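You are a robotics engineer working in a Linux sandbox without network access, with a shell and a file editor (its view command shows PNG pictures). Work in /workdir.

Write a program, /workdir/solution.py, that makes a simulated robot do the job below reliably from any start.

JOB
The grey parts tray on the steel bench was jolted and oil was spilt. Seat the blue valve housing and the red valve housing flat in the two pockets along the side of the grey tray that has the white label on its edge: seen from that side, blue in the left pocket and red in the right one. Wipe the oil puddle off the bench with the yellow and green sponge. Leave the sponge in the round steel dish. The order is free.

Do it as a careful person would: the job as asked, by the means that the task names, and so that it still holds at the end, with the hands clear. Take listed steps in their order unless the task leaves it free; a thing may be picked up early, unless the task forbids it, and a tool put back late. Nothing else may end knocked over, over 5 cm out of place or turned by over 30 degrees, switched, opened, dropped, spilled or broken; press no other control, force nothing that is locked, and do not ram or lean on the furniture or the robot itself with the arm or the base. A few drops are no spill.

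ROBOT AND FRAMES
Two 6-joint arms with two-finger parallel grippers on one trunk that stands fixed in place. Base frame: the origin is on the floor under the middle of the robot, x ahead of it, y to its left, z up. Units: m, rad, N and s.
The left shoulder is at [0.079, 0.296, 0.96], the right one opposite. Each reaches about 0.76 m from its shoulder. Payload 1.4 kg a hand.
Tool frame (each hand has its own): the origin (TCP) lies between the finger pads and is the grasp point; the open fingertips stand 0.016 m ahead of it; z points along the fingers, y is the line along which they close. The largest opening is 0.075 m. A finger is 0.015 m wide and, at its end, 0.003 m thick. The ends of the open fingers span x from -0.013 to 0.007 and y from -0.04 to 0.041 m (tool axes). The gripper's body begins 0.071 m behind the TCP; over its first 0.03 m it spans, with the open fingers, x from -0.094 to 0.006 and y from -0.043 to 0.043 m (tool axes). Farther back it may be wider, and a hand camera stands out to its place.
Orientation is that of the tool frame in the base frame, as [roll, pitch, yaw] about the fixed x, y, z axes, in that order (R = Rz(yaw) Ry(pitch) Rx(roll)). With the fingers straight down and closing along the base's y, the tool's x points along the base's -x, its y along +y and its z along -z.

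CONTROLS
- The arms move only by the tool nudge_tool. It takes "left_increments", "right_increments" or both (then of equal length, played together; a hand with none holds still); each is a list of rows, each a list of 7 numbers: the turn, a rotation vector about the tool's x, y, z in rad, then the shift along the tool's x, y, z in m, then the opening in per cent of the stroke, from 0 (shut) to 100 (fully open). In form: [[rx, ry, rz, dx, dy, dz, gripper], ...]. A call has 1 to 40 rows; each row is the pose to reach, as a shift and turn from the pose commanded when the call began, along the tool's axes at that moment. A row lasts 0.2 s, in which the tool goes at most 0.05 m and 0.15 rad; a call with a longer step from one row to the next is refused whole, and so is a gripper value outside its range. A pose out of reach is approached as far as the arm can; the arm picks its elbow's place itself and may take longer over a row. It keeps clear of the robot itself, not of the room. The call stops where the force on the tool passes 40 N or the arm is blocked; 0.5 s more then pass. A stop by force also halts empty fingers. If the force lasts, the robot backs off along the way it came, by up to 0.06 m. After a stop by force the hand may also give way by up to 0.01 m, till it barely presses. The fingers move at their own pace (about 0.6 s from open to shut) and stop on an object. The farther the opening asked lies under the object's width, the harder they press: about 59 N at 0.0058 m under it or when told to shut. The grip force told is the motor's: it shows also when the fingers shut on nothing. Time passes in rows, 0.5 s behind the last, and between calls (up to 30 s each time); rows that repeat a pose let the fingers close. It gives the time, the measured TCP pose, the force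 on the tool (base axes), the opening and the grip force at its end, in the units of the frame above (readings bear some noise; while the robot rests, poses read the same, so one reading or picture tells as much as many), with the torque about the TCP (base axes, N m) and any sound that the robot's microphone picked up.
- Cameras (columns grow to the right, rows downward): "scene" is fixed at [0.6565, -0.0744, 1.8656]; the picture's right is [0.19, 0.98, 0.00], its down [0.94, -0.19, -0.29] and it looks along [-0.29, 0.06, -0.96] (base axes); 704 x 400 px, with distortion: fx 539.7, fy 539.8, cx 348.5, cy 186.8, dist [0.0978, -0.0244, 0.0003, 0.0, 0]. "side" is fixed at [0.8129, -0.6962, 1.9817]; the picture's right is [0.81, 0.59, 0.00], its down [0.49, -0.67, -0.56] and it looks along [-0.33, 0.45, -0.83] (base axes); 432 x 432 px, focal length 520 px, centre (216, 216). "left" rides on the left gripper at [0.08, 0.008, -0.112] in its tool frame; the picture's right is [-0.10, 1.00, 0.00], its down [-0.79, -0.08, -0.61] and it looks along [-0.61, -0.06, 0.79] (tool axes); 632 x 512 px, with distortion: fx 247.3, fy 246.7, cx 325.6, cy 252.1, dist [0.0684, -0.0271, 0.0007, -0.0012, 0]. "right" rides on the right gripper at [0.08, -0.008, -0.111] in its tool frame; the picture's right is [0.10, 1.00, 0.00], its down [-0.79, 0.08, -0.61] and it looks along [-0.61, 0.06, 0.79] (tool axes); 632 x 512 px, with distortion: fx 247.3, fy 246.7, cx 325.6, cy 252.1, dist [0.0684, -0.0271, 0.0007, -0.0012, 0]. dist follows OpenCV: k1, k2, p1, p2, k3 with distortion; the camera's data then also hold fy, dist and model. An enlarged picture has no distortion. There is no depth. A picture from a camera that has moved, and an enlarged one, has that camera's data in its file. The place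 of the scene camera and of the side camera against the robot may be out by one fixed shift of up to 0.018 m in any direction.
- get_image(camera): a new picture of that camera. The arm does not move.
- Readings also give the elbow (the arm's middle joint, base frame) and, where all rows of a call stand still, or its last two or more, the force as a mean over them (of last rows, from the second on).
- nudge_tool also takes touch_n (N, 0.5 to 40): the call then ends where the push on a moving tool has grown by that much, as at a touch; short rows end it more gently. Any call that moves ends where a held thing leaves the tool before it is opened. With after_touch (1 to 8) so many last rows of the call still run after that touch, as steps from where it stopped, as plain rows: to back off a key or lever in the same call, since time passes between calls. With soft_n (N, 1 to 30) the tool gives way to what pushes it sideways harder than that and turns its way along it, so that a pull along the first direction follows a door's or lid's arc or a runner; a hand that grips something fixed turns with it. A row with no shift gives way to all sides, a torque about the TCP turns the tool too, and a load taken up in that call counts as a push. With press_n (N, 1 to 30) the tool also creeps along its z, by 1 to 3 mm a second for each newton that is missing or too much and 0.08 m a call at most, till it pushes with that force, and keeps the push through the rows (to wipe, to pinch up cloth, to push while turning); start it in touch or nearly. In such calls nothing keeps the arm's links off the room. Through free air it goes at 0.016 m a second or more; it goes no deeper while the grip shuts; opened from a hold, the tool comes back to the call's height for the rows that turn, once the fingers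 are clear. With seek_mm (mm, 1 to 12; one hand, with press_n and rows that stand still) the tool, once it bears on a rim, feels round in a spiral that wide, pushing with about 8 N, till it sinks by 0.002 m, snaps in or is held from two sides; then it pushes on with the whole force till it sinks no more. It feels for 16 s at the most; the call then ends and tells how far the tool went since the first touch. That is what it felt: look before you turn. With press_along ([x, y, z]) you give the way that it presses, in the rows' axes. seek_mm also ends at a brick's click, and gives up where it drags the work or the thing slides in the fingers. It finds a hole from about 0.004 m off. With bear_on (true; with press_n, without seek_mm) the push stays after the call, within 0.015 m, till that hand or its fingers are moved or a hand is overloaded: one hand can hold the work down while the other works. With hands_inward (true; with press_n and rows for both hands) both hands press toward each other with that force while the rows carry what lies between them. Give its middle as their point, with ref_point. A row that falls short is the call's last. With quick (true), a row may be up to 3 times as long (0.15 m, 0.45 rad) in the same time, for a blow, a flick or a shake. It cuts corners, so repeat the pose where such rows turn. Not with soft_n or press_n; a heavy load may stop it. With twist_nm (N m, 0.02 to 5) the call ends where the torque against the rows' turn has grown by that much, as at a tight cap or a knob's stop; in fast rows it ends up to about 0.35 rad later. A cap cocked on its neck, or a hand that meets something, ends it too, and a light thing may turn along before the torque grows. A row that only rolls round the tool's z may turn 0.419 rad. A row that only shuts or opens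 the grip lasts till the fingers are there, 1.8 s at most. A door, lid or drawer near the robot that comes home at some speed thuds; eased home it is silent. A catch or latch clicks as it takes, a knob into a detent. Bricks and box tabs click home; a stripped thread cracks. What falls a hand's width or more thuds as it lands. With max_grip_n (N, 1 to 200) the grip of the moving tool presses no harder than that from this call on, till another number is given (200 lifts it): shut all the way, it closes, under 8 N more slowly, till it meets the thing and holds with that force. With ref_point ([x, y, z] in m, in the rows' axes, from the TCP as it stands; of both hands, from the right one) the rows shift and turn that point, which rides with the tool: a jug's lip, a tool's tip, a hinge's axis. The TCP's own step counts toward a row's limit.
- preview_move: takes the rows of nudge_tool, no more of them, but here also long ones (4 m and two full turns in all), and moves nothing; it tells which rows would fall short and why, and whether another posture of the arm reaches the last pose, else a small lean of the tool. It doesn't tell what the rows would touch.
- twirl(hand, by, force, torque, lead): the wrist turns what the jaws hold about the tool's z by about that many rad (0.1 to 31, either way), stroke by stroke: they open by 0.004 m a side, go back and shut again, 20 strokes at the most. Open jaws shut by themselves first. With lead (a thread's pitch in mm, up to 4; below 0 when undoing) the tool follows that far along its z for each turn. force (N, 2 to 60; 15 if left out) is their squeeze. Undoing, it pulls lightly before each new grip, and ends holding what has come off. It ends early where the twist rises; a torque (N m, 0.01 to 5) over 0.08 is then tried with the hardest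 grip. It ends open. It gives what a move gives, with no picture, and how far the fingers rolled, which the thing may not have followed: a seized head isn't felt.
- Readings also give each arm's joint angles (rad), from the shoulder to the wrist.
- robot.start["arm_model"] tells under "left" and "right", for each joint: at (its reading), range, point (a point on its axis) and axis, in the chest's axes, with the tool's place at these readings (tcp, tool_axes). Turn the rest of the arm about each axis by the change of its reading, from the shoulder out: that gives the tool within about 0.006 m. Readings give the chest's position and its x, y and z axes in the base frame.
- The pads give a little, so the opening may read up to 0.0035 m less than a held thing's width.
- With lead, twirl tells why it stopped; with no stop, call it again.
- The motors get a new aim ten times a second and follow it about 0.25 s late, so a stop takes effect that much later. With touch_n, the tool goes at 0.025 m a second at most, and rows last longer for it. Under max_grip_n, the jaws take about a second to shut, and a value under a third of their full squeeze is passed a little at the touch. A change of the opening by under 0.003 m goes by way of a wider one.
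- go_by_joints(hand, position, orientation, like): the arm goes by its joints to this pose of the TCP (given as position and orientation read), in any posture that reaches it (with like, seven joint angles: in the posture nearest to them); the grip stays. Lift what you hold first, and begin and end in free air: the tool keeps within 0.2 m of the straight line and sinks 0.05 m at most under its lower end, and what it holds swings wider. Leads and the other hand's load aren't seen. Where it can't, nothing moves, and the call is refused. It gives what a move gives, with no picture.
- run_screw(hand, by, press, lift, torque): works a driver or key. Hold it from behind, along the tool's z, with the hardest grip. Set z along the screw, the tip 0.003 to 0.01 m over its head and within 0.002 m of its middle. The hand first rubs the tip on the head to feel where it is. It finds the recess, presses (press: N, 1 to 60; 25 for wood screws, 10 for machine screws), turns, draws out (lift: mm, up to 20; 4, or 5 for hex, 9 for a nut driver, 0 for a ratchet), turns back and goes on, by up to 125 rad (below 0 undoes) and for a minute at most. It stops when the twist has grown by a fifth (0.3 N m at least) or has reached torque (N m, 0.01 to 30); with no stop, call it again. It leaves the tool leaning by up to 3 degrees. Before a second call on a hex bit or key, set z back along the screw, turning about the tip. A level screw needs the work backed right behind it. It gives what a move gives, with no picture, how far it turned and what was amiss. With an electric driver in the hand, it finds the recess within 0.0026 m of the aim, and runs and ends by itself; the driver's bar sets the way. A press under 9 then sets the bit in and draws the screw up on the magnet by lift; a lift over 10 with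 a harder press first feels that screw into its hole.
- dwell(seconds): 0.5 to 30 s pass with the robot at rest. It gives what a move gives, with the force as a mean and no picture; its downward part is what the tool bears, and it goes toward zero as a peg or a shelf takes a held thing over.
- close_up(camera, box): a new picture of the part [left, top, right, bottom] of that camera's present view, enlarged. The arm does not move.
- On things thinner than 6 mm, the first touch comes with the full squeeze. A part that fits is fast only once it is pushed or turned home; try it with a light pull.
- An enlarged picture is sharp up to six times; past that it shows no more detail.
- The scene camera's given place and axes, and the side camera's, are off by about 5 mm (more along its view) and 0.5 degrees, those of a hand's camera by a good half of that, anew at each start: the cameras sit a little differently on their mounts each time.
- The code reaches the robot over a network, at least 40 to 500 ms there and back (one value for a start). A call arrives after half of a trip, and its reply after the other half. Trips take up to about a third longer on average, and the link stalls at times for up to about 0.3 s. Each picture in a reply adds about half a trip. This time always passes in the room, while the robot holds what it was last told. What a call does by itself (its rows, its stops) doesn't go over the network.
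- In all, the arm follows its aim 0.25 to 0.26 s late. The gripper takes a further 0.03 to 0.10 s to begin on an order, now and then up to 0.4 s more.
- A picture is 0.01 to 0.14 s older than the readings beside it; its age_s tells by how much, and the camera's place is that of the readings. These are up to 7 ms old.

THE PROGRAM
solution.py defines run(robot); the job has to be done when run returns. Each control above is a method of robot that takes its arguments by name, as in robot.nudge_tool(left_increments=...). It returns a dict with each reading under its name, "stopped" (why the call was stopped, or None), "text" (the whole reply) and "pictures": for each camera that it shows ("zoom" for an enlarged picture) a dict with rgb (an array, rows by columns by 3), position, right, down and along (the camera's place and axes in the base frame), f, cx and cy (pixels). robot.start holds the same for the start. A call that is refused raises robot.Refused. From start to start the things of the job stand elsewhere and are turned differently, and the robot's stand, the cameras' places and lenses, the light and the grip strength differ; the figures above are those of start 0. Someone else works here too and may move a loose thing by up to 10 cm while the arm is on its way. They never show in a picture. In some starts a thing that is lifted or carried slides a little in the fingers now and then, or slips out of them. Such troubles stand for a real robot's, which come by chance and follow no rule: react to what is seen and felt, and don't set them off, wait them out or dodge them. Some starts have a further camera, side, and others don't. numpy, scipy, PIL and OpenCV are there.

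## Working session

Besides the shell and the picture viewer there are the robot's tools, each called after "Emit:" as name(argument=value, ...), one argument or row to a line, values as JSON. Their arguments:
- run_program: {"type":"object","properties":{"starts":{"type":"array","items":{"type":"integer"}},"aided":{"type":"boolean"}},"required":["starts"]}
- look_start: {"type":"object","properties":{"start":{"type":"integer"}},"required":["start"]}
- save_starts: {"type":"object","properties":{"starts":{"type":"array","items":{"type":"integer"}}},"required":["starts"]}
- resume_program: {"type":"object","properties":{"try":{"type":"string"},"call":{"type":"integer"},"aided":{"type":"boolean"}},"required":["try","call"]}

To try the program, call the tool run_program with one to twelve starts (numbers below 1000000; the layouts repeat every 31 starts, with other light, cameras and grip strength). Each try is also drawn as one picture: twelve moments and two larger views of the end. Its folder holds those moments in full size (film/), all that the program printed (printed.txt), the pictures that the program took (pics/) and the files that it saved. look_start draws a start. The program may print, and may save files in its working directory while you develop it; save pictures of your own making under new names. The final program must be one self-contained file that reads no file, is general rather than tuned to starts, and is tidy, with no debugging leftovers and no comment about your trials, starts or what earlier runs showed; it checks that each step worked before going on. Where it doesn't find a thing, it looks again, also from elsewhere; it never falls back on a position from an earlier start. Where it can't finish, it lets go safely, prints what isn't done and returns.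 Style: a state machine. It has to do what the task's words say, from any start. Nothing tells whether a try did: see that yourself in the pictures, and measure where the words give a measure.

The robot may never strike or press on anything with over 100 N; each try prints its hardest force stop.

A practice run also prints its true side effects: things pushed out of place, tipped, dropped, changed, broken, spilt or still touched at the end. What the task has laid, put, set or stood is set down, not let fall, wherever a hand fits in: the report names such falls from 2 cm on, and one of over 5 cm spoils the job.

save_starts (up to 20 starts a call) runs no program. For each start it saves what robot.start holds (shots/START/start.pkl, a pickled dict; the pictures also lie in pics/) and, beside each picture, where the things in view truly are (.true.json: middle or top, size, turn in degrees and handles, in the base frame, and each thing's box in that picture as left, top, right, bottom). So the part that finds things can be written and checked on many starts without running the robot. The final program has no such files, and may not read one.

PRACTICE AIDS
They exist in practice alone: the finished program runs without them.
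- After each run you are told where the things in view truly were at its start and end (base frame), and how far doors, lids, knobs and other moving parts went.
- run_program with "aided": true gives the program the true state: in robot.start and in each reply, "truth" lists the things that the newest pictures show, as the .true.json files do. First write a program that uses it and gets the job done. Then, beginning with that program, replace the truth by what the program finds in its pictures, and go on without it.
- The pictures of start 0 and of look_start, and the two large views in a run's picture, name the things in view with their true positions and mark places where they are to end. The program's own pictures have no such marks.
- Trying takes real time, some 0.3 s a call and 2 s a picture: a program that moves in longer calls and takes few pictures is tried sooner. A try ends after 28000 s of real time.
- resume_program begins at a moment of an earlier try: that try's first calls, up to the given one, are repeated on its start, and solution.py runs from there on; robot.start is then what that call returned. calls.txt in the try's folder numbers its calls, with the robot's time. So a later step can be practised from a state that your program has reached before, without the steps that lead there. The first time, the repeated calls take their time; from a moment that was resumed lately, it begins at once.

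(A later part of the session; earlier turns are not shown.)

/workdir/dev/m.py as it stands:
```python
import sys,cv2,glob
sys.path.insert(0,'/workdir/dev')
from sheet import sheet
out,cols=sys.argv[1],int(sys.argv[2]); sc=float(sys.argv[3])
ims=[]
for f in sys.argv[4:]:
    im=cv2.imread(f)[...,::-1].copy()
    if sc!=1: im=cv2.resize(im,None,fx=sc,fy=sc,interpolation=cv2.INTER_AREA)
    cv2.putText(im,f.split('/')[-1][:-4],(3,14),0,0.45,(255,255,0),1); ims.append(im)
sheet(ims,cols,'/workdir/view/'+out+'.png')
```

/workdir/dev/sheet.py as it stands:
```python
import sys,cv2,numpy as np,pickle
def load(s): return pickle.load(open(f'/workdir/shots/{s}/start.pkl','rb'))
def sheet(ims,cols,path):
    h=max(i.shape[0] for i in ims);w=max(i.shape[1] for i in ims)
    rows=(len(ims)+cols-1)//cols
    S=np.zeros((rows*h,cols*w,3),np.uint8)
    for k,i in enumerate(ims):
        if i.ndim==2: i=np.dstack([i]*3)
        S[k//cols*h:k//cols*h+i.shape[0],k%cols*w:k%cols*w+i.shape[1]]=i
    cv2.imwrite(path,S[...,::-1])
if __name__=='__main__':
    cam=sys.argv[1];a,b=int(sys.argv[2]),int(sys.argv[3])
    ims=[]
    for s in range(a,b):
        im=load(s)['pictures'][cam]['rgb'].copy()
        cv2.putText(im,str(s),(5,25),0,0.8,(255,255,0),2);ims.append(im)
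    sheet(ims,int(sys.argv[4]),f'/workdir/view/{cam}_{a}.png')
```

```bash
cd /workdir && cat > dev/lg.sh <<'EOF'
#!/bin/bash
# lg.sh RUN FROM TO : log lines between calls, compact
awk -v a=$2 -v b=$3 '{n=substr($0,2,3)+0; if(n>=a&&n<=b) print}' /workdir/runs/$1/log.txt | grep -v ' map \| others ' | sed -e 's/^\[ *\([0-9]*\) *[0-9.]*\] */\1 /' -e 's/ F \[[^]]*\] open [0-9.]* [0-9.]*//' -e 's/  */ /g' -e 's/ housing//; s/grey tray/tray/' | cut -c1-${4:-150}
EOF
chmod +x dev/lg.sh; grep -n 'STATE\|PRINT' runs/011_start3/log.txt | cut -d: -f2- | sed 's/  */ /g' | cut -c1-60 | tr '\n' ';' ; echo; dev/lg.sh 011_start3 55 112
```

```text
[ 0 0.0] STATE SURVEY None;[ 9 6.6] STATE CHOOSE None;[ 9 6.6] STATE READ_LABEL None;[ 12 16.6] STATE CHOOSE None;[ 12 16.6] STATE PICK blue housing;[ 21 28.9] STATE SEAT blue housing;[ 25 36.7] PRINT SEAT: the blue housing is not in the finger;[ 25 36.7] STATE RECOVER blue housing;[ 27 39.7] STATE SURVEY blue housing;[ 31 46.2] STATE CHOOSE blue housing;[ 31 46.2] STATE PICK red housing;[ 43 65.0] STATE SEAT red housing;[ 55 80.0] STATE SURVEY red housing;[ 59 88.4] STATE CHOOSE red housing;[ 59 88.4] STATE PICK sponge;[ 79 115.8] STATE WIPE sponge;[ 95 146.5] STATE STOW sponge;[104 157.6] STATE CHECK_BENCH sponge;[106 160.7] STATE SURVEY sponge;[108 165.2] STATE CHOOSE sponge;[108 165.2] STATE PICK blue housing;[125 185.9] STATE SEAT blue housing;[144 204.4] PRINT SEAT: the left hand does not come to its p;[144 204.4] STATE RECOVER blue housing;[144 204.4] STATE PUT_DOWN blue housing;[150 217.1] STATE SURVEY blue housing;[152 220.6] STATE CHOOSE blue housing;[152 220.6] STATE PICK blue housing;[164 236.2] STATE SEAT blue housing;[184 260.7] PRINT SEAT: the blue housing does not lie flat i;[184 260.7] STATE RECOVER blue housing;[185 263.5]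 STATE SURVEY blue housing;[187 266.1] STATE CHOOSE blue housing;[187 266.1] STATE PICK blue housing;[202 284.5] STATE SEAT blue housing;[220 303.4] STATE SURVEY blue housing;[223 308.0] STATE CHOOSE blue housing;[223 308.0] STATE FINISH blue housing;[223 308.0] PRINT The job is done.;[223 308.0] PRINT calls 223 clock 308.0 cpu 26;
55 fit tray 0.015 OK s0.98 c1.00 v0.19 (464.6,344.8,801.1) yaw0.4 tilt0.1
55 err left [-0.2 19.7 -5.1] [-2.5 3.1 4.6]
55 fit red 0.015 OK s0.94 c0.90 v1.00 (430.0,295.5,804.3) yaw90.2 tilt1.5
55 STATE SURVEY red
56 move left 1 (433.2,298.9,877.9) yaw90.2 tilt2.0 miss [ 1. -0.4 1.5] 0.0 
57 move left 18 (272.6,434.2,969.6) yaw-168.1 tilt1.1 miss [-0.7 -0.5 0.1] 0.4 
58 move left 6 (219.6,479.7,1000.8) yaw-134.5 tilt0.4 miss [-0.4 -0.3 0.8] 0.5 
59 fit tray 0.02 OK s0.81 c0.60 v1.00 (464.6,341.6,811.5) yaw0.4 tilt0.0
59 fit steel dish 0.02 OK s0.92 c1.00 v1.00 (415.0,-379.4,810.4) yaw-1.8 tilt0.0
59 fit sponge 0.02 OK s0.82 c1.00 v1.00 (372.1,78.2,824.9) yaw44.2 tilt0.0
59 fit blue 0.02 OK s0.94 c0.92 v1.00 (427.9,393.3,811.0) yaw91.7 tilt0.0
59 fit red 0.02 OK s0.96 c0.92 v1.00 (430.0,295.7,810.6) yaw90.3 tilt1.5
59 oil 1224 [ 0.369 -0.13 ] [ 0.445 -0.034]
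59 STATE CHOOSE red
59 plan right sponge (368.6,79.9,800.0) yaw44.2 tilt0.0 tool (366.8,78.1,826.6) yaw-135.8 tilt4.0 open 0.075 w 0.032 base 2.2 5.3 0.1s
59 plan left blue (427.6,394.5,808.0) yaw91.7 tilt0.0 tool (427.7,392.5,834.5) yaw-88.3 tilt0.0 open 0.054 w 0.028 base 0.0 27.6 0.1s
59 STATE PICK sponge
59 plan right sponge (368.6,79.9,800.0) yaw44.2 tilt0.0 tool (366.8,78.1,826.6) yaw-135.8 tilt4.0 open 0.075 w 0.032 base 2.2 5.3 0.1s
60 move right 18 (351.7,25.4,896.9) yaw-144.9 tilt3.7 miss [-0.7 2. -0.9] 0.1 
61 move right 2 (368.0,81.3,888.6) yaw-136.0 tilt4.8 miss [1.2 3.3 2. ] 0.8 
62 fit sponge 0.04 OK s0.93 c1.00 v0.98 (366.8,99.5,810.1) yaw42.8 tilt5.2
62 err right [ 9.6 -1.4 -9. ] [-4.5 2.6 1.3]
62 plan right sponge (368.6,79.9,800.0) yaw44.2 tilt0.0 tool (367.2,78.5,826.5) yaw-135.8 tilt0.0 open 0.075 w 0.032 base 0.0 0.1 0.0s
63 move right 3 (365.5,76.2,856.9) yaw-135.5 tilt1.0 miss [-1.6 -2.3 -3.1] 1.1 
64 move right 1 (367.6,78.3,865.2) yaw-136.0 tilt0.3 miss [ 0.5 -0.2 5.2] 0.4 
65 fit sponge 0.015 OK s0.81 c1.00 v1.00 (365.7,76.8,795.7) yaw44.1 tilt2.4
65 err right [10.6 -0.6 -4.7] [-2.7 1. 1.3]
66 move right 2 (366.6,77.1,855.2) yaw-135.9 tilt0.1 miss [-0.6 -1.4 -4.8] 0.1 
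67 fit sponge 0.015 OK s0.82 c1.00 v1.00 (368.2,80.4,800.0) yaw44.2 tilt1.4
67 err right [11.7 -0.1 -4.7] [-3.8 1.8 1.3]
68 move right 4 (365.5,77.3,826.4) yaw-136.0 tilt0.3 miss [-1.6 -1.2 -0.1] 0.4 
69 move right 1 (369.2,79.7,830.6) yaw-135.7 tilt0.7 miss [2.1 1.2 4.1] 0.7 
70 move right 1 (366.2,77.9,823.6) yaw-136.0 tilt0.6 miss [-0.9 -0.6 -2.9] 0.6 
71 move right 1 (366.3,76.9,825.3) yaw-135.7 tilt0.6 miss [-0.8 -1.6 -1.2] 0.6 
72 fit sponge 0.015 OK s0.75 c1.00 v0.68 (369.2,79.9,798.9) yaw44.7 tilt2.6
72 err right [11. 1.1 -3.5] [-6.4 1.5 0.7]
73 move right 1 (365.3,79.8,826.8) yaw-135.7 tilt0.2 miss [-1.9 1.4 0.3] 0.3 
74 move right 1 (368.2,80.7,831.3) yaw-135.8 tilt0.5 miss [1. 2.3 4.8] 0.5 
75 move right 1 (366.9,77.7,824.6) yaw-136.1 tilt0.1 miss [-0.3 -0.7 -1.9] 0.3 
76 fit sponge 0.015 OK s0.75 c1.00 v0.67 (369.4,79.4,799.7) yaw44.0 tilt0.4
76 err right [10.3 1.6 -3.2] [-6.6 1.9 0.8]
77 grip (0.032,) 0.0409 9.0 (365.7,78.0,825.1) yaw-135.9 tilt0.6 
78 move right 4 (367.5,81.1,846.6) yaw-135.8 tilt0.3 miss [1.8 3.1 3.5] 0.8 
79 load s0.32 c1.00 (369.7,83.4,821.7) yaw44.2 tilt0.6 inhand [-3.1 0. 24.9] dturn [-0. 0. 0.]
79 STATE WIPE sponge
80 move right 11 (390.7,-136.7,837.8) yaw-179.9 tilt0.5 miss [-0.4 -1.6 -2.1] 0.3 
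81 move right 3 (390.2,-135.6,826.9) yaw179.8 tilt0.8 miss [-0.9 -0.5 2. ] 0.4 
82 move right 14 (394.6,-7.8,820.9) yaw179.7 tilt1.3 miss [ 3.5 -7.7 -4. ] 1.4 {'press_n': 4, 'press_along': [-0.014243825193101705, 0.001461259558541
83 move right 3 (395.9,-8.1,829.7) yaw179.7 tilt1.1 miss [ 1.3 -0.3 -16.2] 0.2 
84 move right 2 (394.6,-5.8,842.8) yaw179.8 tilt1.2 miss [ 0. 2. -3.1] 0.2 
85 move right 7 (415.0,-130.6,838.2) yaw179.9 tilt1.2 miss [-2.1 4.5 -1.7] 0.8 
86 move right 1 (416.2,-133.3,839.4) yaw179.8 tilt0.9 miss [-0.9 1.8 -0.5] 0.4 
87 move right 3 (416.6,-133.3,827.1) yaw180.0 tilt0.5 miss [-0.5 1.8 2.2] 0.3 
88 move right 14 (420.7,-6.9,821.0) yaw179.6 tilt0.8 miss [ 3.6 -6.8 -3.9] 1.1 {'press_n': 4, 'press_along': [-0.006526595106608165, -0.00561060552957
89 move right 3 (422.3,-6.4,831.0) yaw179.5 tilt0.9 miss [ 1.6 0.5 -15. ] 0.2 
90 move right 2 (419.5,-5.5,838.5) yaw179.8 tilt1.1 miss [-1.2 1.4 -7.5] 0.5 
91 move right 1 (420.4,-4.5,844.3) yaw179.8 tilt0.4 miss [-0.3 2.4 -1.7] 0.4 
92 move right 3 (419.6,-4.8,873.1) yaw179.8 tilt0.5 miss [-0.8 -0.3 -1.2] 0.1 
93 move right 18 (410.7,-361.6,878.6) yaw179.9 tilt0.7 miss [-0.9 2. -4.7] 0.5 
94 move right 1 (410.3,-382.2,881.4) yaw-180.0 tilt0.8 miss [-0.9 1.3 -2.5] 0.4 
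95 oilnear scene 1224 0
95 STATE STOW sponge
96 load s0.32 c0.99 (413.1,-382.0,856.5) yaw0.1 tilt0.4 inhand [-3.1 0. 24.9] dturn [-0. 0. 0.]
96 fit steel dish 0.04 OK s0.82 c0.90 v0.45 (414.7,-399.6,799.0) yaw-1.5 tilt5.1
96 err right [ 9.1 10.3 -1. ] [-1.4 1.5 0.6]
97 move right 2 (411.0,-383.1,879.4) yaw179.8 tilt0.7 miss [-0.1 0.4 0.5] 0.4 
98 load s0.40 c0.99 (413.9,-382.8,854.5) yaw-0.1 tilt0.4 inhand [-3.1 0. 24.9] dturn [-0. 0. 0.]
98 fit steel dish 0.015 OK s0.91 c1.00 v0.55 (416.1,-382.8,797.6) yaw-1.3 tilt2.1
98 err right [8.4 7.1 1.4] [0.5 2.4 0.2]
99 move right 1 (409.6,-382.3,877.4) yaw-179.9 tilt0.9 miss [-1.6 1.1 -1.5] 0.4 
100 load s0.37 c0.97 (412.3,-382.2,852.5) yaw0.1 tilt0.4 inhand [-3.1 0. 24.9] dturn [-0. 0. 0.]
100 fit steel dish 0.015 OK s0.91 c1.00 v0.57 (414.2,-383.4,801.2) yaw-0.7 tilt0.1
100 err right [8.3 7. 0.2] [ 0.5 2.5 -0.9]
101 move right 4 (411.9,-383.4,846.2) yaw179.9 tilt0.5 miss [0.8 0.1 1.3] 0.1 
102 move right 2 (410.9,-383.5,841.6) yaw179.9 tilt0.4 miss [-0.2 0. 2.7] 0.2 
103 grip (0.075,) 0.075 0.1 (410.3,-383.2,839.6) yaw179.8 tilt0.7 
104 move right 7 (411.1,-383.8,900.6) yaw179.8 tilt0.3 miss [ 0.8 -0.6 1. ] 0.4 
104 STATE CHECK_BENCH sponge
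105 move right 11 (429.5,-82.9,919.0) yaw-179.7 tilt17.4 miss [-0.7 0.9 -1. ] 0.4 
106 oilnear hand 1224 0
106 STATE SURVEY sponge
107 move right 16 (220.0,-480.4,999.4) yaw134.1 tilt0.1 miss [ 0. -0.4 -0.6] 0.1 
108 fit tray 0.02 OK s0.81 c0.60 v1.00 (464.6,341.6,811.3) yaw0.4 tilt0.0
108 fit steel dish 0.02 OK s0.93 c0.69 v1.00 (414.5,-381.0,807.3) yaw-2.1 tilt0.0
108 fit sponge 0.02 OK s0.85 c1.00 v1.00 (419.8,-371.0,842.5) yaw1.0 tilt0.2
108 fit blue 0.02 OK s0.94 c0.92 v1.00 (427.9,393.2,811.5) yaw91.7 tilt0.0
108 fit red 0.02 OK s0.96 c0.92 v1.00 (429.9,296.2,810.4) yaw90.3 tilt0.0
108 oil 1224 [ 0.369 -0.13 ] [ 0.445 -0.034]
108 STATE CHOOSE sponge
108 plan left blue (427.6,394.5,808.0) yaw91.7 tilt0.0 tool (427.7,392.5,834.5) yaw-88.3 tilt0.0 open 0.054 w 0.028 base 0.0 27.6 0.1s
108 STATE PICK blue
108 plan left blue (427.6,394.5,808.0) yaw91.7 tilt0.0 tool (427.7,392.5,834.5) yaw-88.3 tilt0.0 open 0.054 w 0.028 base 0.0 27.6 0.2s
109 move left 9 (426.9,395.3,893.9) yaw-88.2 tilt0.1 miss [-0.7 2.8 -0.6] 0.2 
110 fit tray 0.04 OK s0.88 c0.80 v0.51 (453.6,352.2,791.2) yaw0.1 tilt2.0
110 err left [ 7.5 15. 2. ] [-3.9 1.7 4.8]
110 fit blue 0.04 OK s0.86 c0.93 v1.00 (428.9,388.3,817.0) yaw90.9 tilt5.8
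110 plan left blue (428.9,388.3,817.0) yaw90.9 tilt5.8 tool (428.9,388.9,843.6) yaw-89.1 tilt5.8 open 0.054 w 0.028 base 0.0 0.2 0.0s
111 move left 5 (429.3,389.0,867.1) yaw-89.1 tilt5.7 miss [ 0.4 0. -0. ] 0.1 
112 fit tray 0.015 OK s0.96 c1.00 v0.23 (462.9,347.2,799.5) yaw0.7 tilt0.2
112 err left [ 8.6 12.9 2.5] [-3.7 1.5 4.6]
112 fit blue 0.015 OK s0.86 c0.95 v1.00 (428.6,387.4,817.7) yaw89.7 tilt7.6
```

```bash
cd /workdir && dev/lg.sh 011_start3 21 27 170; echo ...; dev/lg.sh 011_start3 125 144 130; echo ...; dev/lg.sh 011_start3 176 184 130
```

```text
21 load s0.96 c0.90 (410.3,164.4,817.4) yaw178.4 tilt0.2 inhand [-1.8 -0.2 25.9] dturn [-0.2 -0.1 0. ]
21 STATE SEAT blue
22 move left 2 (408.1,164.3,856.9) yaw178.1 tilt0.7 miss [-0.5 -0.1 -1.5] 0.1 
23 move left 16 (428.0,391.2,858.6) yaw90.2 tilt0.3 miss [-0.3 -2.8 -0.4] 0.4 
24 load s0.88 c0.89 (426.2,389.1,832.5) yaw90.1 tilt1.4 inhand [-2.1 -1.9 26. ] dturn [ 0.5 -0.9 0.5]
24 fit tray 0.04 OK s0.91 c1.00 v0.61 (467.9,350.1,805.0) yaw0.5 tilt1.8
24 err left [ 1.2 15.8 -4.6] [-3. 2.6 4.5]
25 move left 2 (429.3,395.0,848.9) yaw90.7 tilt1.6 miss [-0.5 1.1 1.8] 0.3 
25 PRINT SEAT: the blue is not in the fingers
25 STATE RECOVER blue
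26 move left 5 (429.4,393.8,849.0) yaw90.6 tilt1.6 miss [ 0.1 -1.2 -49.9] 0.1 stopped in row 2 (left hand): the held thing left the tool; the commanded pose is now the me
27 move left 5 (429.2,395.3,898.4) yaw90.7 tilt1.4 miss [-0.1 0.3 -0.5] 0.3 
27 STATE SURVEY blue
...
125 fit blue 0.025 OK s0.96 c0.90 v0.72 (424.5,394.6,823.0) yaw89.2 tilt0.4
125 load s0.96 c0.90 (424.5,394.6,823.0) yaw89.2 tilt0.4 inhand [-10.8 2.3 35.7] dturn [-3.7 -8.3 0. ]
125 STATE SEAT blue
126 move left 1 (423.1,389.9,869.8) yaw-91.4 tilt10.2 miss [-0.8 0.3 -0.2] 0.2 
127 move left 1 (427.8,386.0,870.6) yaw-90.6 tilt10.2 miss [ 0.8 -0.9 0.6] 0.2 
128 load s0.92 c0.86 (429.1,391.6,832.8) yaw90.0 tilt0.6 inhand [-11.5 1.7 36.4] dturn [ 0.2 -0.6 0.3]
128 fit tray 0.04 OK s0.81 c0.91 v0.31 (464.5,345.1,800.5) yaw0.5 tilt0.2
128 err left [ 8.7 15. 2.8] [-4.1 1.9 4.7]
129 move left 2 (426.0,386.8,858.1) yaw-90.1 tilt10.5 miss [-0.5 -0. -0.8] 0.2 
130 load s0.88 c0.90 (426.2,388.8,825.2) yaw91.1 tilt4.2 inhand [-7.5 2.3 32. ] dturn [-0.7 4.2 -1.1]
130 fit tray 0.015 OK s0.95 c0.98 v0.23 (463.6,347.7,800.1) yaw0.8 tilt0.3
130 err left [ 9.2 12.7 2.6] [-3.9 1.7 4.4]
131 move left 1 (426.0,387.7,852.4) yaw-90.7 tilt7.2 miss [-1. 0.1 -1.3] 0.5 
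132 load s0.96 c0.90 (426.9,395.4,815.4) yaw90.4 tilt3.8 inhand [-11.1 2.3 36.1] dturn [ 0.2 -3.7 0.5]
132 fit tray 0.015 OK s0.95 c0.94 v0.18 (465.1,343.3,801.0) yaw0.2 tilt0.3
132 err left [ 8. 14.7 1.5] [-4.2 1.8 4.6]
133 move left 1 (428.4,386.4,860.4) yaw-90.8 tilt10.6 miss [ 1.7 -0.3 1.9] 0.3 
134 move left 1 (428.3,386.8,860.4) yaw-90.8 tilt10.6 miss [1.6 0.1 1.9] 0.3 
135 move left 1 (425.0,385.9,857.4) yaw-90.6 tilt10.2 miss [-1.7 -0.8 -1.1] 0.4 
136 move left 1 (425.0,386.2,857.7) yaw-90.6 tilt10.3 miss [-1.7 -0.5 -0.8] 0.4 
137 load s0.85 c0.90 (425.1,388.4,824.4) yaw89.9 tilt3.7 inhand [-7.4 2.7 32.4] dturn [1.1 3.6 0.4]
137 fit tray 0.015 OK s0.95 c1.00 v0.19 (463.0,347.1,799.3) yaw0.7 tilt0.1
137 err left [ 9.2 12.9 2.2] [-4.1 1.8 4.4]
138 move left 1 (428.3,389.2,854.1) yaw-90.0 tilt6.7 miss [0.1 1.5 0.1] 0.1 
139 move left 1 (427.6,387.8,853.6) yaw-90.0 tilt7.1 miss [-0.6 0.1 -0.4] 0.2 
140 load s0.96 c0.90 (428.0,395.5,816.4) yaw91.0 tilt3.6 inhand [-11.4 2.1 36.2] dturn [-1.1 -3.7 -0.4]
140 fit tray 0.015 OK s0.96 c1.00 v0.21 (465.1,343.8,800.8) yaw0.2 tilt0.1
140 err left [ 7.9 14.3 1.3] [-4.1 1.7 4.6]
141 move left 1 (427.1,386.0,859.7) yaw-90.8 tilt10.4 miss [ 0.6 -0.6 1.1] 0.2 
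142 load s0.83 c0.90 (428.0,386.9,827.4) yaw91.2 tilt4.8 inhand [-6. 2.1 31.7] dturn [ 1.2 4.8 -1.2]
142 fit tray 0.015 OK s0.95 c0.99 v0.22 (463.0,346.6,798.6) yaw0.7 tilt0.2
142 err left [ 9. 13.1 2.5] [-4.2 1.5 4.4]
143 move left 2 (427.8,388.2,852.6) yaw-91.2 tilt6.0 miss [ 0.4 -0.1 -0.5] 0.3 
144 load s0.91 c0.90 (428.8,396.5,815.1) yaw90.0 tilt4.9 inhand [-11.1 1.8 36.8] dturn [ 1.3 -4.7 1.2]
144 fit tray 0.015 OK s0.96 c1.00 v0.20 (464.8,343.6,801.3) yaw0.1 tilt0.3
144 err left [ 7.9 14.7 1. ] [-4.5 1.4 4.7]
144 PRINT SEAT: the left hand does not come to its place over the tray
144 STATE RECOVER blue
144 STATE PUT_DOWN blue
...
176 move left 1 (429.1,390.8,844.0) yaw-90.4 tilt1.5 miss [ 1. 0.4 -0.2] 0.3 
177 load s0.95 c0.90 (429.1,394.8,817.9) yaw89.5 tilt2.4 inhand [-3.5 0.5 26.1] dturn [ 0.5 -2. 1.1]
177 fit tray 0.015 OK s0.97 c1.00 v0.22 (464.0,346.7,799.6) yaw0.7 tilt0.2
177 err left [ 7.6 13.2 0.5] [-4. 1.2 4.6]
178 move left 1 (428.4,388.9,848.3) yaw-89.5 tilt1.3 miss [ 0.4 -0.1 1.1] 0.1 
179 load s0.95 c0.90 (428.3,391.9,822.2) yaw90.5 tilt0.4 inhand [-3.6 0.3 26. ] dturn [ 0.4 -0. -0.1]
179 fit tray 0.015 OK s0.97 c1.00 v0.20 (463.6,345.0,799.9) yaw0.5 tilt0.4
179 err left [ 8.3 13.2 1. ] [-3.6 1.4 4.5]
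180 move left 5 (428.2,388.6,834.2) yaw-89.4 tilt1.0 miss [ 0.2 -0.4 0.1] 0.3 
181 load s0.85 c0.90 (427.3,389.3,810.8) yaw90.7 tilt1.7 inhand [-1.2 0.9 23.4] dturn [ 0. 1.9 -0.2]
181 fit tray 0.015 OK s0.98 c1.00 v0.15 (463.7,345.1,799.4) yaw0.4 tilt0.3
181 err left [ 8.6 13.5 1.3] [-4. 1.5 4.6]
182 grip (0.0414,) 0.0414 0.1 (428.1,389.0,834.0) yaw-89.3 tilt1.4 
183 move left 4 (429.3,389.3,866.2) yaw-89.2 tilt1.4 miss [1.2 0.3 2.2] 0.3 
184 fit tray 0.015 OK s0.97 c1.00 v0.17 (464.6,345.6,800.5) yaw0.5 tilt0.1
184 err left [ 8.1 13.1 0.9] [-4. 1.5 4.6]
184 fit blue 0.015 OK s0.90 c0.92 v1.00 (427.5,386.6,813.3) yaw91.3 tilt4.6
184 PRINT SEAT: the blue does not lie flat in its pocket
184 STATE RECOVER blue
```

```bash
cd /workdir && R=runs/011_start3; ls $R | grep -E '^f(13[02]|18[14]|055)' | tr '\n' ' '; python3 dev/m.py a 2 1 $R/f130*load.jpg $R/f132*load.jpg $R/f181*load.jpg $R/f184*blue.jpg $R/f055*red.jpg $R/f055*grey.jpg
```

```text
f055_20_grey.jpg f055_21_red.jpg f130_58_load.jpg f130_59_grey.jpg f132_60_load.jpg f132_61_grey.jpg f181_85_load.jpg f181_86_grey.jpg f184_87_grey.jpg f184_88_blue.jpg 
```

View /workdir/view/a.png

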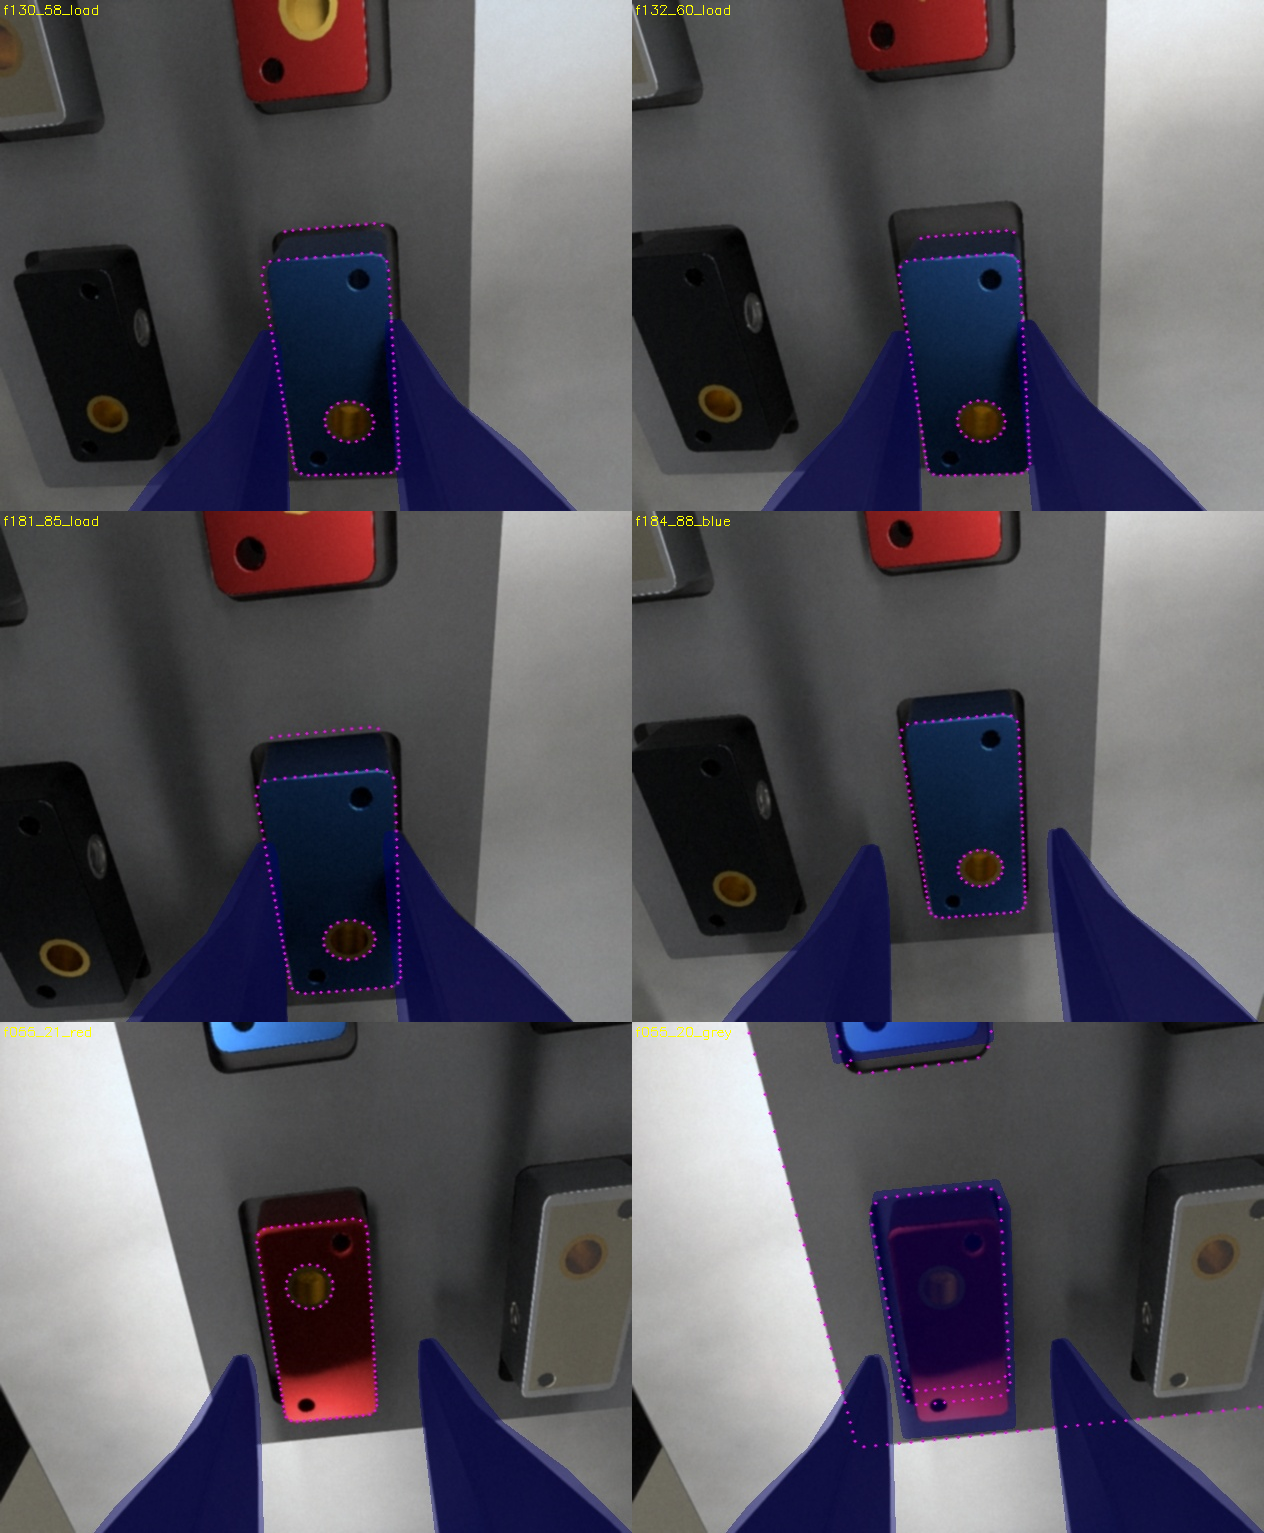

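```bash
cd /workdir && cat > dev/st.sh <<'EOF'
#!/bin/bash
grep 'STATE\|PRINT' /workdir/runs/$1/log.txt | grep -v 'SURVEY\|CHOOSE\|RECOVER' | sed -e 's/^\[ *\([0-9]*\) *[0-9.]*\] */\1 /; s/STATE //; s/ housing//; s/PRINT [A-Z_]*:/!/; s/ None//' | cut -c1-48 | tr '\n' ';'; echo
EOF
chmod +x dev/st.sh; dev/st.sh 011_start0; dev/st.sh 011_start18; dev/st.sh 011_start12; dev/st.sh 011_start30; echo; dev/lg.sh 011_start18 10 36 140
```

```text
9 READ_LABEL;12 PICK red;23 SEAT red;35 ! the red does not lie flat in its pocket;38 PICK blue;47 ! the blue is not in the fingers;53 PICK blue;67 SEAT blue;93 PICK red;95 ! the left hand finds no grip on the red;98 PICK sponge;107 ! the sponge is not where it was seen before;112 PICK red;114 ! the left hand finds no grip on the red;117 PICK sponge;126 ! the sponge is not where it was seen before;131 PICK red;133 ! the left hand finds no grip on the red;136 PICK sponge;145 ! the right camera does not show the sponge;150 PICK red;152 ! the left hand finds no grip on the red;155 PICK sponge;163 ! the sponge is not where it was seen before;168 PICK red;170 ! the left hand finds no grip on the red;173 PICK sponge;182 ! the sponge is not where it was seen before;187 PICK red;189 ! the left hand finds no grip on the red;192 PICK sponge;203 ! the right camera does not show the sponge;208 PICK sponge;219 ! the right camera does not show the sponge;223 FINISH sponge;223 PRINT Not done: the red is not seated; the o;223 PRINT calls 223 clock 361.2 cpu 79;
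16 READ_LABEL;20 PICK blue;32 SEAT blue;62 PICK red;70 ! the red is not where it was seen before;73 PICK red;79 ! the red is not where it was seen before;82 PICK red;88 ! the red is not where it was seen before;91 PICK sponge;108 WIPE sponge;147 STOW sponge;155 CHECK_BENCH sponge;171 PICK red;177 ! the red is not where it was seen before;180 PICK red;187 ! the left hand was stopped: stopped in row ;190 PICK red;199 ! the red is not where it was seen before;202 PICK red;206 ! the left camera does not show the red;210 FINISH red;210 PRINT Not done: the red is not seated;210 PRINT calls 210 clock 271.5 cpu 42;
9 READ_LABEL;12 PICK blue;21 SEAT blue;37 PICK red;49 SEAT red;64 PICK sponge;87 WIPE sponge;88 ! the sponge is not in the fingers;93 PICK sponge;122 ! the right hand does not come to its place ;126 PICK sponge;140 ! the sponge is not where it was seen before;144 FINISH sponge;144 PRINT Not done: the oil is not wiped up; the;144 PRINT calls 144 clock 241.2 cpu 57;
9 READ_LABEL;12 PICK blue;21 SEAT blue;46 ! the left hand does not come to its place ov;46 PUT_DOWN blue;55 PICK blue;68 SEAT blue;93 ! the left hand does not come to its place ov;93 PUT_DOWN blue;101 PICK blue;110 SEAT blue;139 ! the left hand does not come to its place o;139 PUT_DOWN blue;148 PICK red;174 SEAT red;193 PICK blue;202 SEAT blue;223 ! the left hand does not come to its place o;223 PUT_DOWN blue;231 PICK blue;244 SEAT blue;265 ! the left hand does not come to its place o;265 PUT_DOWN blue;273 PICK blue;284 SEAT blue;323 ! the blue does not go into its pocket;323 PUT_DOWN blue;331 PICK sponge;334 ! the right hand finds no grip on the sponge;339 PICK blue;352 SEAT blue;368 ! the blue does not lie flat in its pocket;371 PICK sponge;374 ! the right camera does not show the sponge;378 PICK sponge;381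 ! the right camera does not show the sponge;385 PICK sponge;388 ! the right camera does not show the sponge;392 PICK sponge;395 ! the right camera does not show the sponge;399 PICK sponge;402 ! the right camera does not show the sponge;406 PICK sponge;409 ! the right camera does not show the sponge;413 FINISH sponge;413 PRINT Not done: the blue is not seated; the ;413 PRINT calls 413 clock 691.5 cpu 172;

10 fit blue 0.01 BAD s0.30 c0.78 v1.00 (733.6,-542.1,808.2) yaw-22.3 tilt0.0
12 fit blue 0.01 OK s0.94 c0.95 v1.00 (378.5,169.3,790.3) yaw20.3 tilt0.0
13 fit red 0.01 OK s0.96 c0.91 v1.00 (556.3,165.8,798.7) yaw32.8 tilt0.0
16 oilnear scene 1015 1166 [ 0.409 -0.136] [ 0.483 -0.04 ]
16 oil 1166 [ 0.409 -0.136] [ 0.483 -0.04 ]
16 STATE CHOOSE None
16 STATE READ_LABEL None
17 move left 9 (394.5,335.0,886.9) yaw-179.9 tilt16.4 miss [-5.3 -1.5 -3.1] 0.8 
18 move left 1 (402.3,337.6,891.8) yaw180.0 tilt17.4 miss [2.5 1.1 1.8] 0.2 
19 fit tray 0.04 OK s0.61 c1.00 v0.67 (532.6,329.6,798.4) yaw-1.8 tilt0.8
19 fit tray 0.04 OK s0.61 c1.00 v0.67 (532.9,330.0,798.2) yaw-1.4 tilt1.1
19 fit tray 0.13 OK s0.61 c1.00 v0.68 (532.3,326.8,798.6) yaw-1.5 tilt0.9
19 err left [-31.5 5.1 3.2] [-0.4 0.8 2.4]
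20 label 2.156557
20 STATE CHOOSE None
20 plan left red (556.3,165.9,800.0) yaw32.8 tilt0.0 tool (552.4,163.4,826.2) yaw-147.2 tilt20.0 open 0.054 w 0.028 base 14.0 15.1 0.7s
20 plan right sponge (473.7,71.7,800.0) yaw-7.8 tilt0.0 tool (467.8,72.5,825.1) yaw172.2 tilt32.0 open 0.075 w 0.032 base 26.2 28.0 1.0s
20 plan left blue (379.9,170.0,800.0) yaw20.3 tilt0.0 tool (378.0,169.3,826.5) yaw-159.7 tilt0.0 open 0.054 w 0.028 base 0.0 0.9 0.2s
20 STATE PICK blue
20 plan left blue (379.9,170.0,800.0) yaw20.3 tilt0.0 tool (378.0,169.3,826.5) yaw-159.7 tilt0.0 open 0.054 w 0.028 base 0.0 0.9 0.0s
21 move left 6 (377.8,168.0,888.6) yaw-159.7 tilt0.5 miss [-0.2 -1.3 2.1] 0.5 
22 fit blue 0.04 OK s0.97 c0.86 v1.00 (361.1,156.9,800.0) yaw20.4 tilt3.2
22 err left [-31.5 5.1 2.3] [0.5 3.9 2.4]
22 plan left blue (356.3,158.1,800.0) yaw20.3 tilt0.0 tool (354.4,157.4,826.5) yaw-159.7 tilt0.0 open 0.054 w 0.028 base 0.0 0.1 0.0s
23 move left 2 (356.3,157.0,861.3) yaw-159.8 tilt0.0 miss [ 1.8 -0.4 1.3] 0.1 
24 move left 1 (355.8,158.1,850.9) yaw-159.7 tilt0.5 miss [1.3 0.7 0.9] 0.5 
25 fit blue 0.015 OK s0.97 c0.90 v1.00 (356.8,159.3,801.5) yaw20.4 tilt3.1
25 err left [-30.9 1.5 0.7] [3.3 5.2 2.4]
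26 move left 1 (353.9,157.0,848.5) yaw-159.8 tilt0.2 miss [-0.5 -0.4 -1.5] 0.3 
27 fit blue 0.015 OK s0.97 c0.90 v1.00 (357.4,159.3,802.4) yaw20.4 tilt0.5
27 err left [-31.6 0.2 -1.7] [3.5 5.7 2.3]
28 move left 3 (354.1,158.4,825.3) yaw-159.6 tilt0.2 miss [-0.4 1. -1.2] 0.2 
29 fit blue 0.015 OK s0.97 c0.90 v1.00 (355.9,158.5,799.0) yaw20.2 tilt0.1
29 err left [-31.2 -0.2 -0.7] [3.4 5.6 2.5]
30 grip (0,) 0.0273 53.8 (354.6,158.0,826.4) yaw-159.5 tilt0.2 
31 move left 4 (353.9,158.1,843.0) yaw-159.5 tilt0.1 miss [-0.7 0.1 -1.4] 0.3 
32 load s0.98 c0.90 (355.2,159.2,816.8) yaw20.3 tilt0.3 inhand [-1.6 0.5 26.2] dturn [-0.3 0.1 -0. ]
32 STATE SEAT blue
33 move left 2 (353.2,157.8,857.8) yaw-159.6 tilt0.1 miss [-0.7 -0.3 -0.2] 0.1 
34 move left 13 (462.9,383.4,857.9) yaw-88.8 tilt0.2 miss [-0.7 2.1 -1.3] 0.3 
35 load s0.94 c0.86 (462.2,386.1,831.1) yaw91.0 tilt1.2 inhand [-2.6 0.7 26.8] dturn [ 0.1 -1. 0.1]
35 fit tray 0.04 OK s0.86 c1.00 v0.52 (478.7,342.4,801.9) yaw0.6 tilt4.2
35 err left [-31.2 -0.2 -5.4] [-0.6 6.8 2.2]
36 move left 1 (463.6,383.4,862.8) yaw-88.8 tilt4.2 miss [ 0.7 0. -0.1] 0.2 
```

```bash
cd /workdir && dev/lg.sh 011_start18 62 70 140; echo ...; dev/lg.sh 011_start18 180 187 160; R=runs/011_start18;  python3 dev/m.py a 3 0.8 $(ls $R/f019*grey.jpg | sed -n 2p) $R/f035*grey.jpg $(ls $R/f06[3-9]*red*.jpg | head -2) $(ls $R/f070*.jpg | head -1) $(ls $R/f18[3-6]*.jpg | tail -1)
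```

```text
62 fit tray 0.02 OK s0.95 c0.80 v1.00 (500.1,335.3,802.0) yaw0.9 tilt0.0
62 fit steel dish 0.02 OK s0.92 c1.00 v1.00 (494.0,-339.7,796.0) yaw0.0 tilt0.0
62 fit sponge 0.02 OK s0.89 c1.00 v1.00 (475.1,73.7,812.8) yaw-6.1 tilt0.0
62 fit blue 0.02 OK s0.94 c0.95 v1.00 (462.7,383.4,790.5) yaw90.7 tilt1.8
62 fit red 0.02 OK s0.98 c0.93 v1.00 (556.5,165.0,799.2) yaw32.6 tilt0.0
62 oil 1166 [ 0.409 -0.136] [ 0.483 -0.04 ]
62 STATE CHOOSE blue
62 plan left red (556.4,165.1,800.0) yaw32.6 tilt0.0 tool (553.4,163.1,826.6) yaw-147.4 tilt12.0 open 0.054 w 0.028 base 7.4 9.6 0.2s
62 plan right sponge (474.4,71.5,800.0) yaw-6.1 tilt0.0 tool (468.5,72.1,825.1) yaw173.9 tilt32.0 open 0.075 w 0.032 base 26.2 28.0 1.5s
62 STATE PICK red
62 plan left red (556.4,165.1,800.0) yaw32.6 tilt0.0 tool (553.4,163.1,826.6) yaw-147.4 tilt12.0 open 0.054 w 0.028 base 7.4 9.6 0.2s
63 move left 16 (556.1,160.9,890.4) yaw-147.2 tilt14.3 miss [ 2.7 -2.2 3.8] 3.1 
64 fit red 0.04 OK s0.61 c0.78 v1.00 (597.5,150.4,800.4) yaw34.1 tilt4.1
64 fit red 0.04 OK s0.57 c0.90 v1.00 (588.2,143.4,799.5) yaw32.8 tilt3.2
64 fit red 0.13 OK s0.55 c0.79 v1.00 (592.4,154.8,802.0) yaw32.4 tilt2.4
64 err left [-31.8 0.3 -5.2] [0.3 9.7 2.4]
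64 plan left red (583.5,145.2,800.0) yaw32.8 tilt0.0 tool (579.6,142.7,826.2) yaw-147.2 tilt20.0 open 0.054 w 0.028 base 14.0 14.3 0.4s
65 move left 2 (571.5,145.2,856.8) yaw-148.2 tilt18.2 miss [ -8.1 2.5 -18. ] 2.9 
66 move left 1 (581.6,142.9,891.1) yaw-146.5 tilt21.4 miss [ 2. 0.2 16.3] 1.9 
67 move left 1 (579.2,142.1,871.9) yaw-147.3 tilt19.9 miss [-0.4 -0.6 -2.9] 0.1 
68 move left 2 (577.2,144.6,843.7) yaw-147.6 tilt19.1 miss [-2.4 1.9 -6.1] 1.4 
69 fit red 0.015 BAD s0.27 c0.12 v0.93 (567.9,159.1,800.5) yaw22.9 tilt0.6
70 fit red 0.04 OK s0.58 c0.72 v0.94 (543.2,159.3,803.5) yaw24.8 tilt1.2
70 fit red 0.04 OK s0.57 c0.85 v0.96 (539.8,157.9,802.8) yaw26.1 tilt6.4
70 fit red 0.13 OK s0.92 c0.90 v0.99 (534.0,155.0,803.5) yaw25.8 tilt5.1
70 err left [-31.8 0.3 -5.5] [1.7 4.8 2.6]
70 PRINT PICK: the red is not where it was seen before
70 STATE RECOVER red
...
180 fit tray 0.02 OK s0.95 c0.80 v1.00 (500.1,335.3,802.0) yaw0.9 tilt0.0
180 fit steel dish 0.02 OK s0.91 c0.49 v1.00 (494.1,-340.0,795.4) yaw-2.5 tilt0.0
180 fit sponge 0.02 OK s0.89 c1.00 v1.00 (501.0,-347.2,801.2) yaw-3.5 tilt0.0
180 fit blue 0.02 OK s0.95 c0.95 v1.00 (462.6,384.3,788.1) yaw90.0 tilt0.0
180 fit red 0.02 OK s0.97 c0.92 v1.00 (554.9,169.6,800.9) yaw26.8 tilt0.0
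180 oil 1166 [ 0.409 -0.136] [ 0.483 -0.04 ]
180 STATE CHOOSE red
180 plan left red (554.9,169.6,800.0) yaw26.8 tilt0.0 tool (551.2,167.7,826.4) yaw-153.2 tilt16.0 open 0.054 w 0.028 base 10.6 11.4 0.2s
180 STATE PICK red
180 plan left red (554.9,169.6,800.0) yaw26.8 tilt0.0 tool (551.2,167.7,826.4) yaw-153.2 tilt16.0 open 0.054 w 0.028 base 10.6 11.4 0.2s
181 move left 16 (551.3,162.3,879.1) yaw-152.9 tilt15.1 miss [ 0.1 -5.4 -7.3] 1.3 
182 fit red 0.04 OK s0.58 c0.81 v1.00 (587.0,162.9,798.2) yaw26.1 tilt2.0
182 fit red 0.04 OK s0.94 c0.88 v1.00 (562.7,152.5,820.9) yaw26.1 tilt3.8
182 err left [-35.9 17.5 -31.2] [3.1 8.6 3.4]
182 plan left red (554.9,169.6,800.0) yaw26.8 tilt0.0 tool (551.7,167.9,826.6) yaw-153.2 tilt12.0 open 0.054 w 0.028 base 7.4 9.7 0.2s
183 move left 2 (547.6,173.4,849.8) yaw-152.8 tilt10.8 miss [-4.1 5.5 -0.3] 1.5 
184 move left 1 (545.2,163.4,835.5) yaw-154.1 tilt10.5 miss [ -6.5 -4.5 -14.6] 2.1 
185 move left 3 (552.8,165.5,850.8) yaw-153.2 tilt12.1 miss [ 1.1 -2.4 0.7] 0.3 
186 fit red 0.015 OK s0.98 c0.89 v1.00 (546.4,170.4,783.9) yaw28.6 tilt3.2
186 err left [-31.2 16.5 -14.8] [3.2 5.4 1.8]
187 move left 3 (544.7,167.0,838.9) yaw-153.7 tilt10.9 miss [ -7. -0.9 -11.2] 1.4 stopped in row 3 (left hand): the force on the tool passed its limit at 40 N (
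187 PRINT PICK: the left hand was stopped: stopped in row 3 (left hand): the force on the tool passed its limit at 40 N (the readings are from after the stop); 
187 STATE RECOVER red
```

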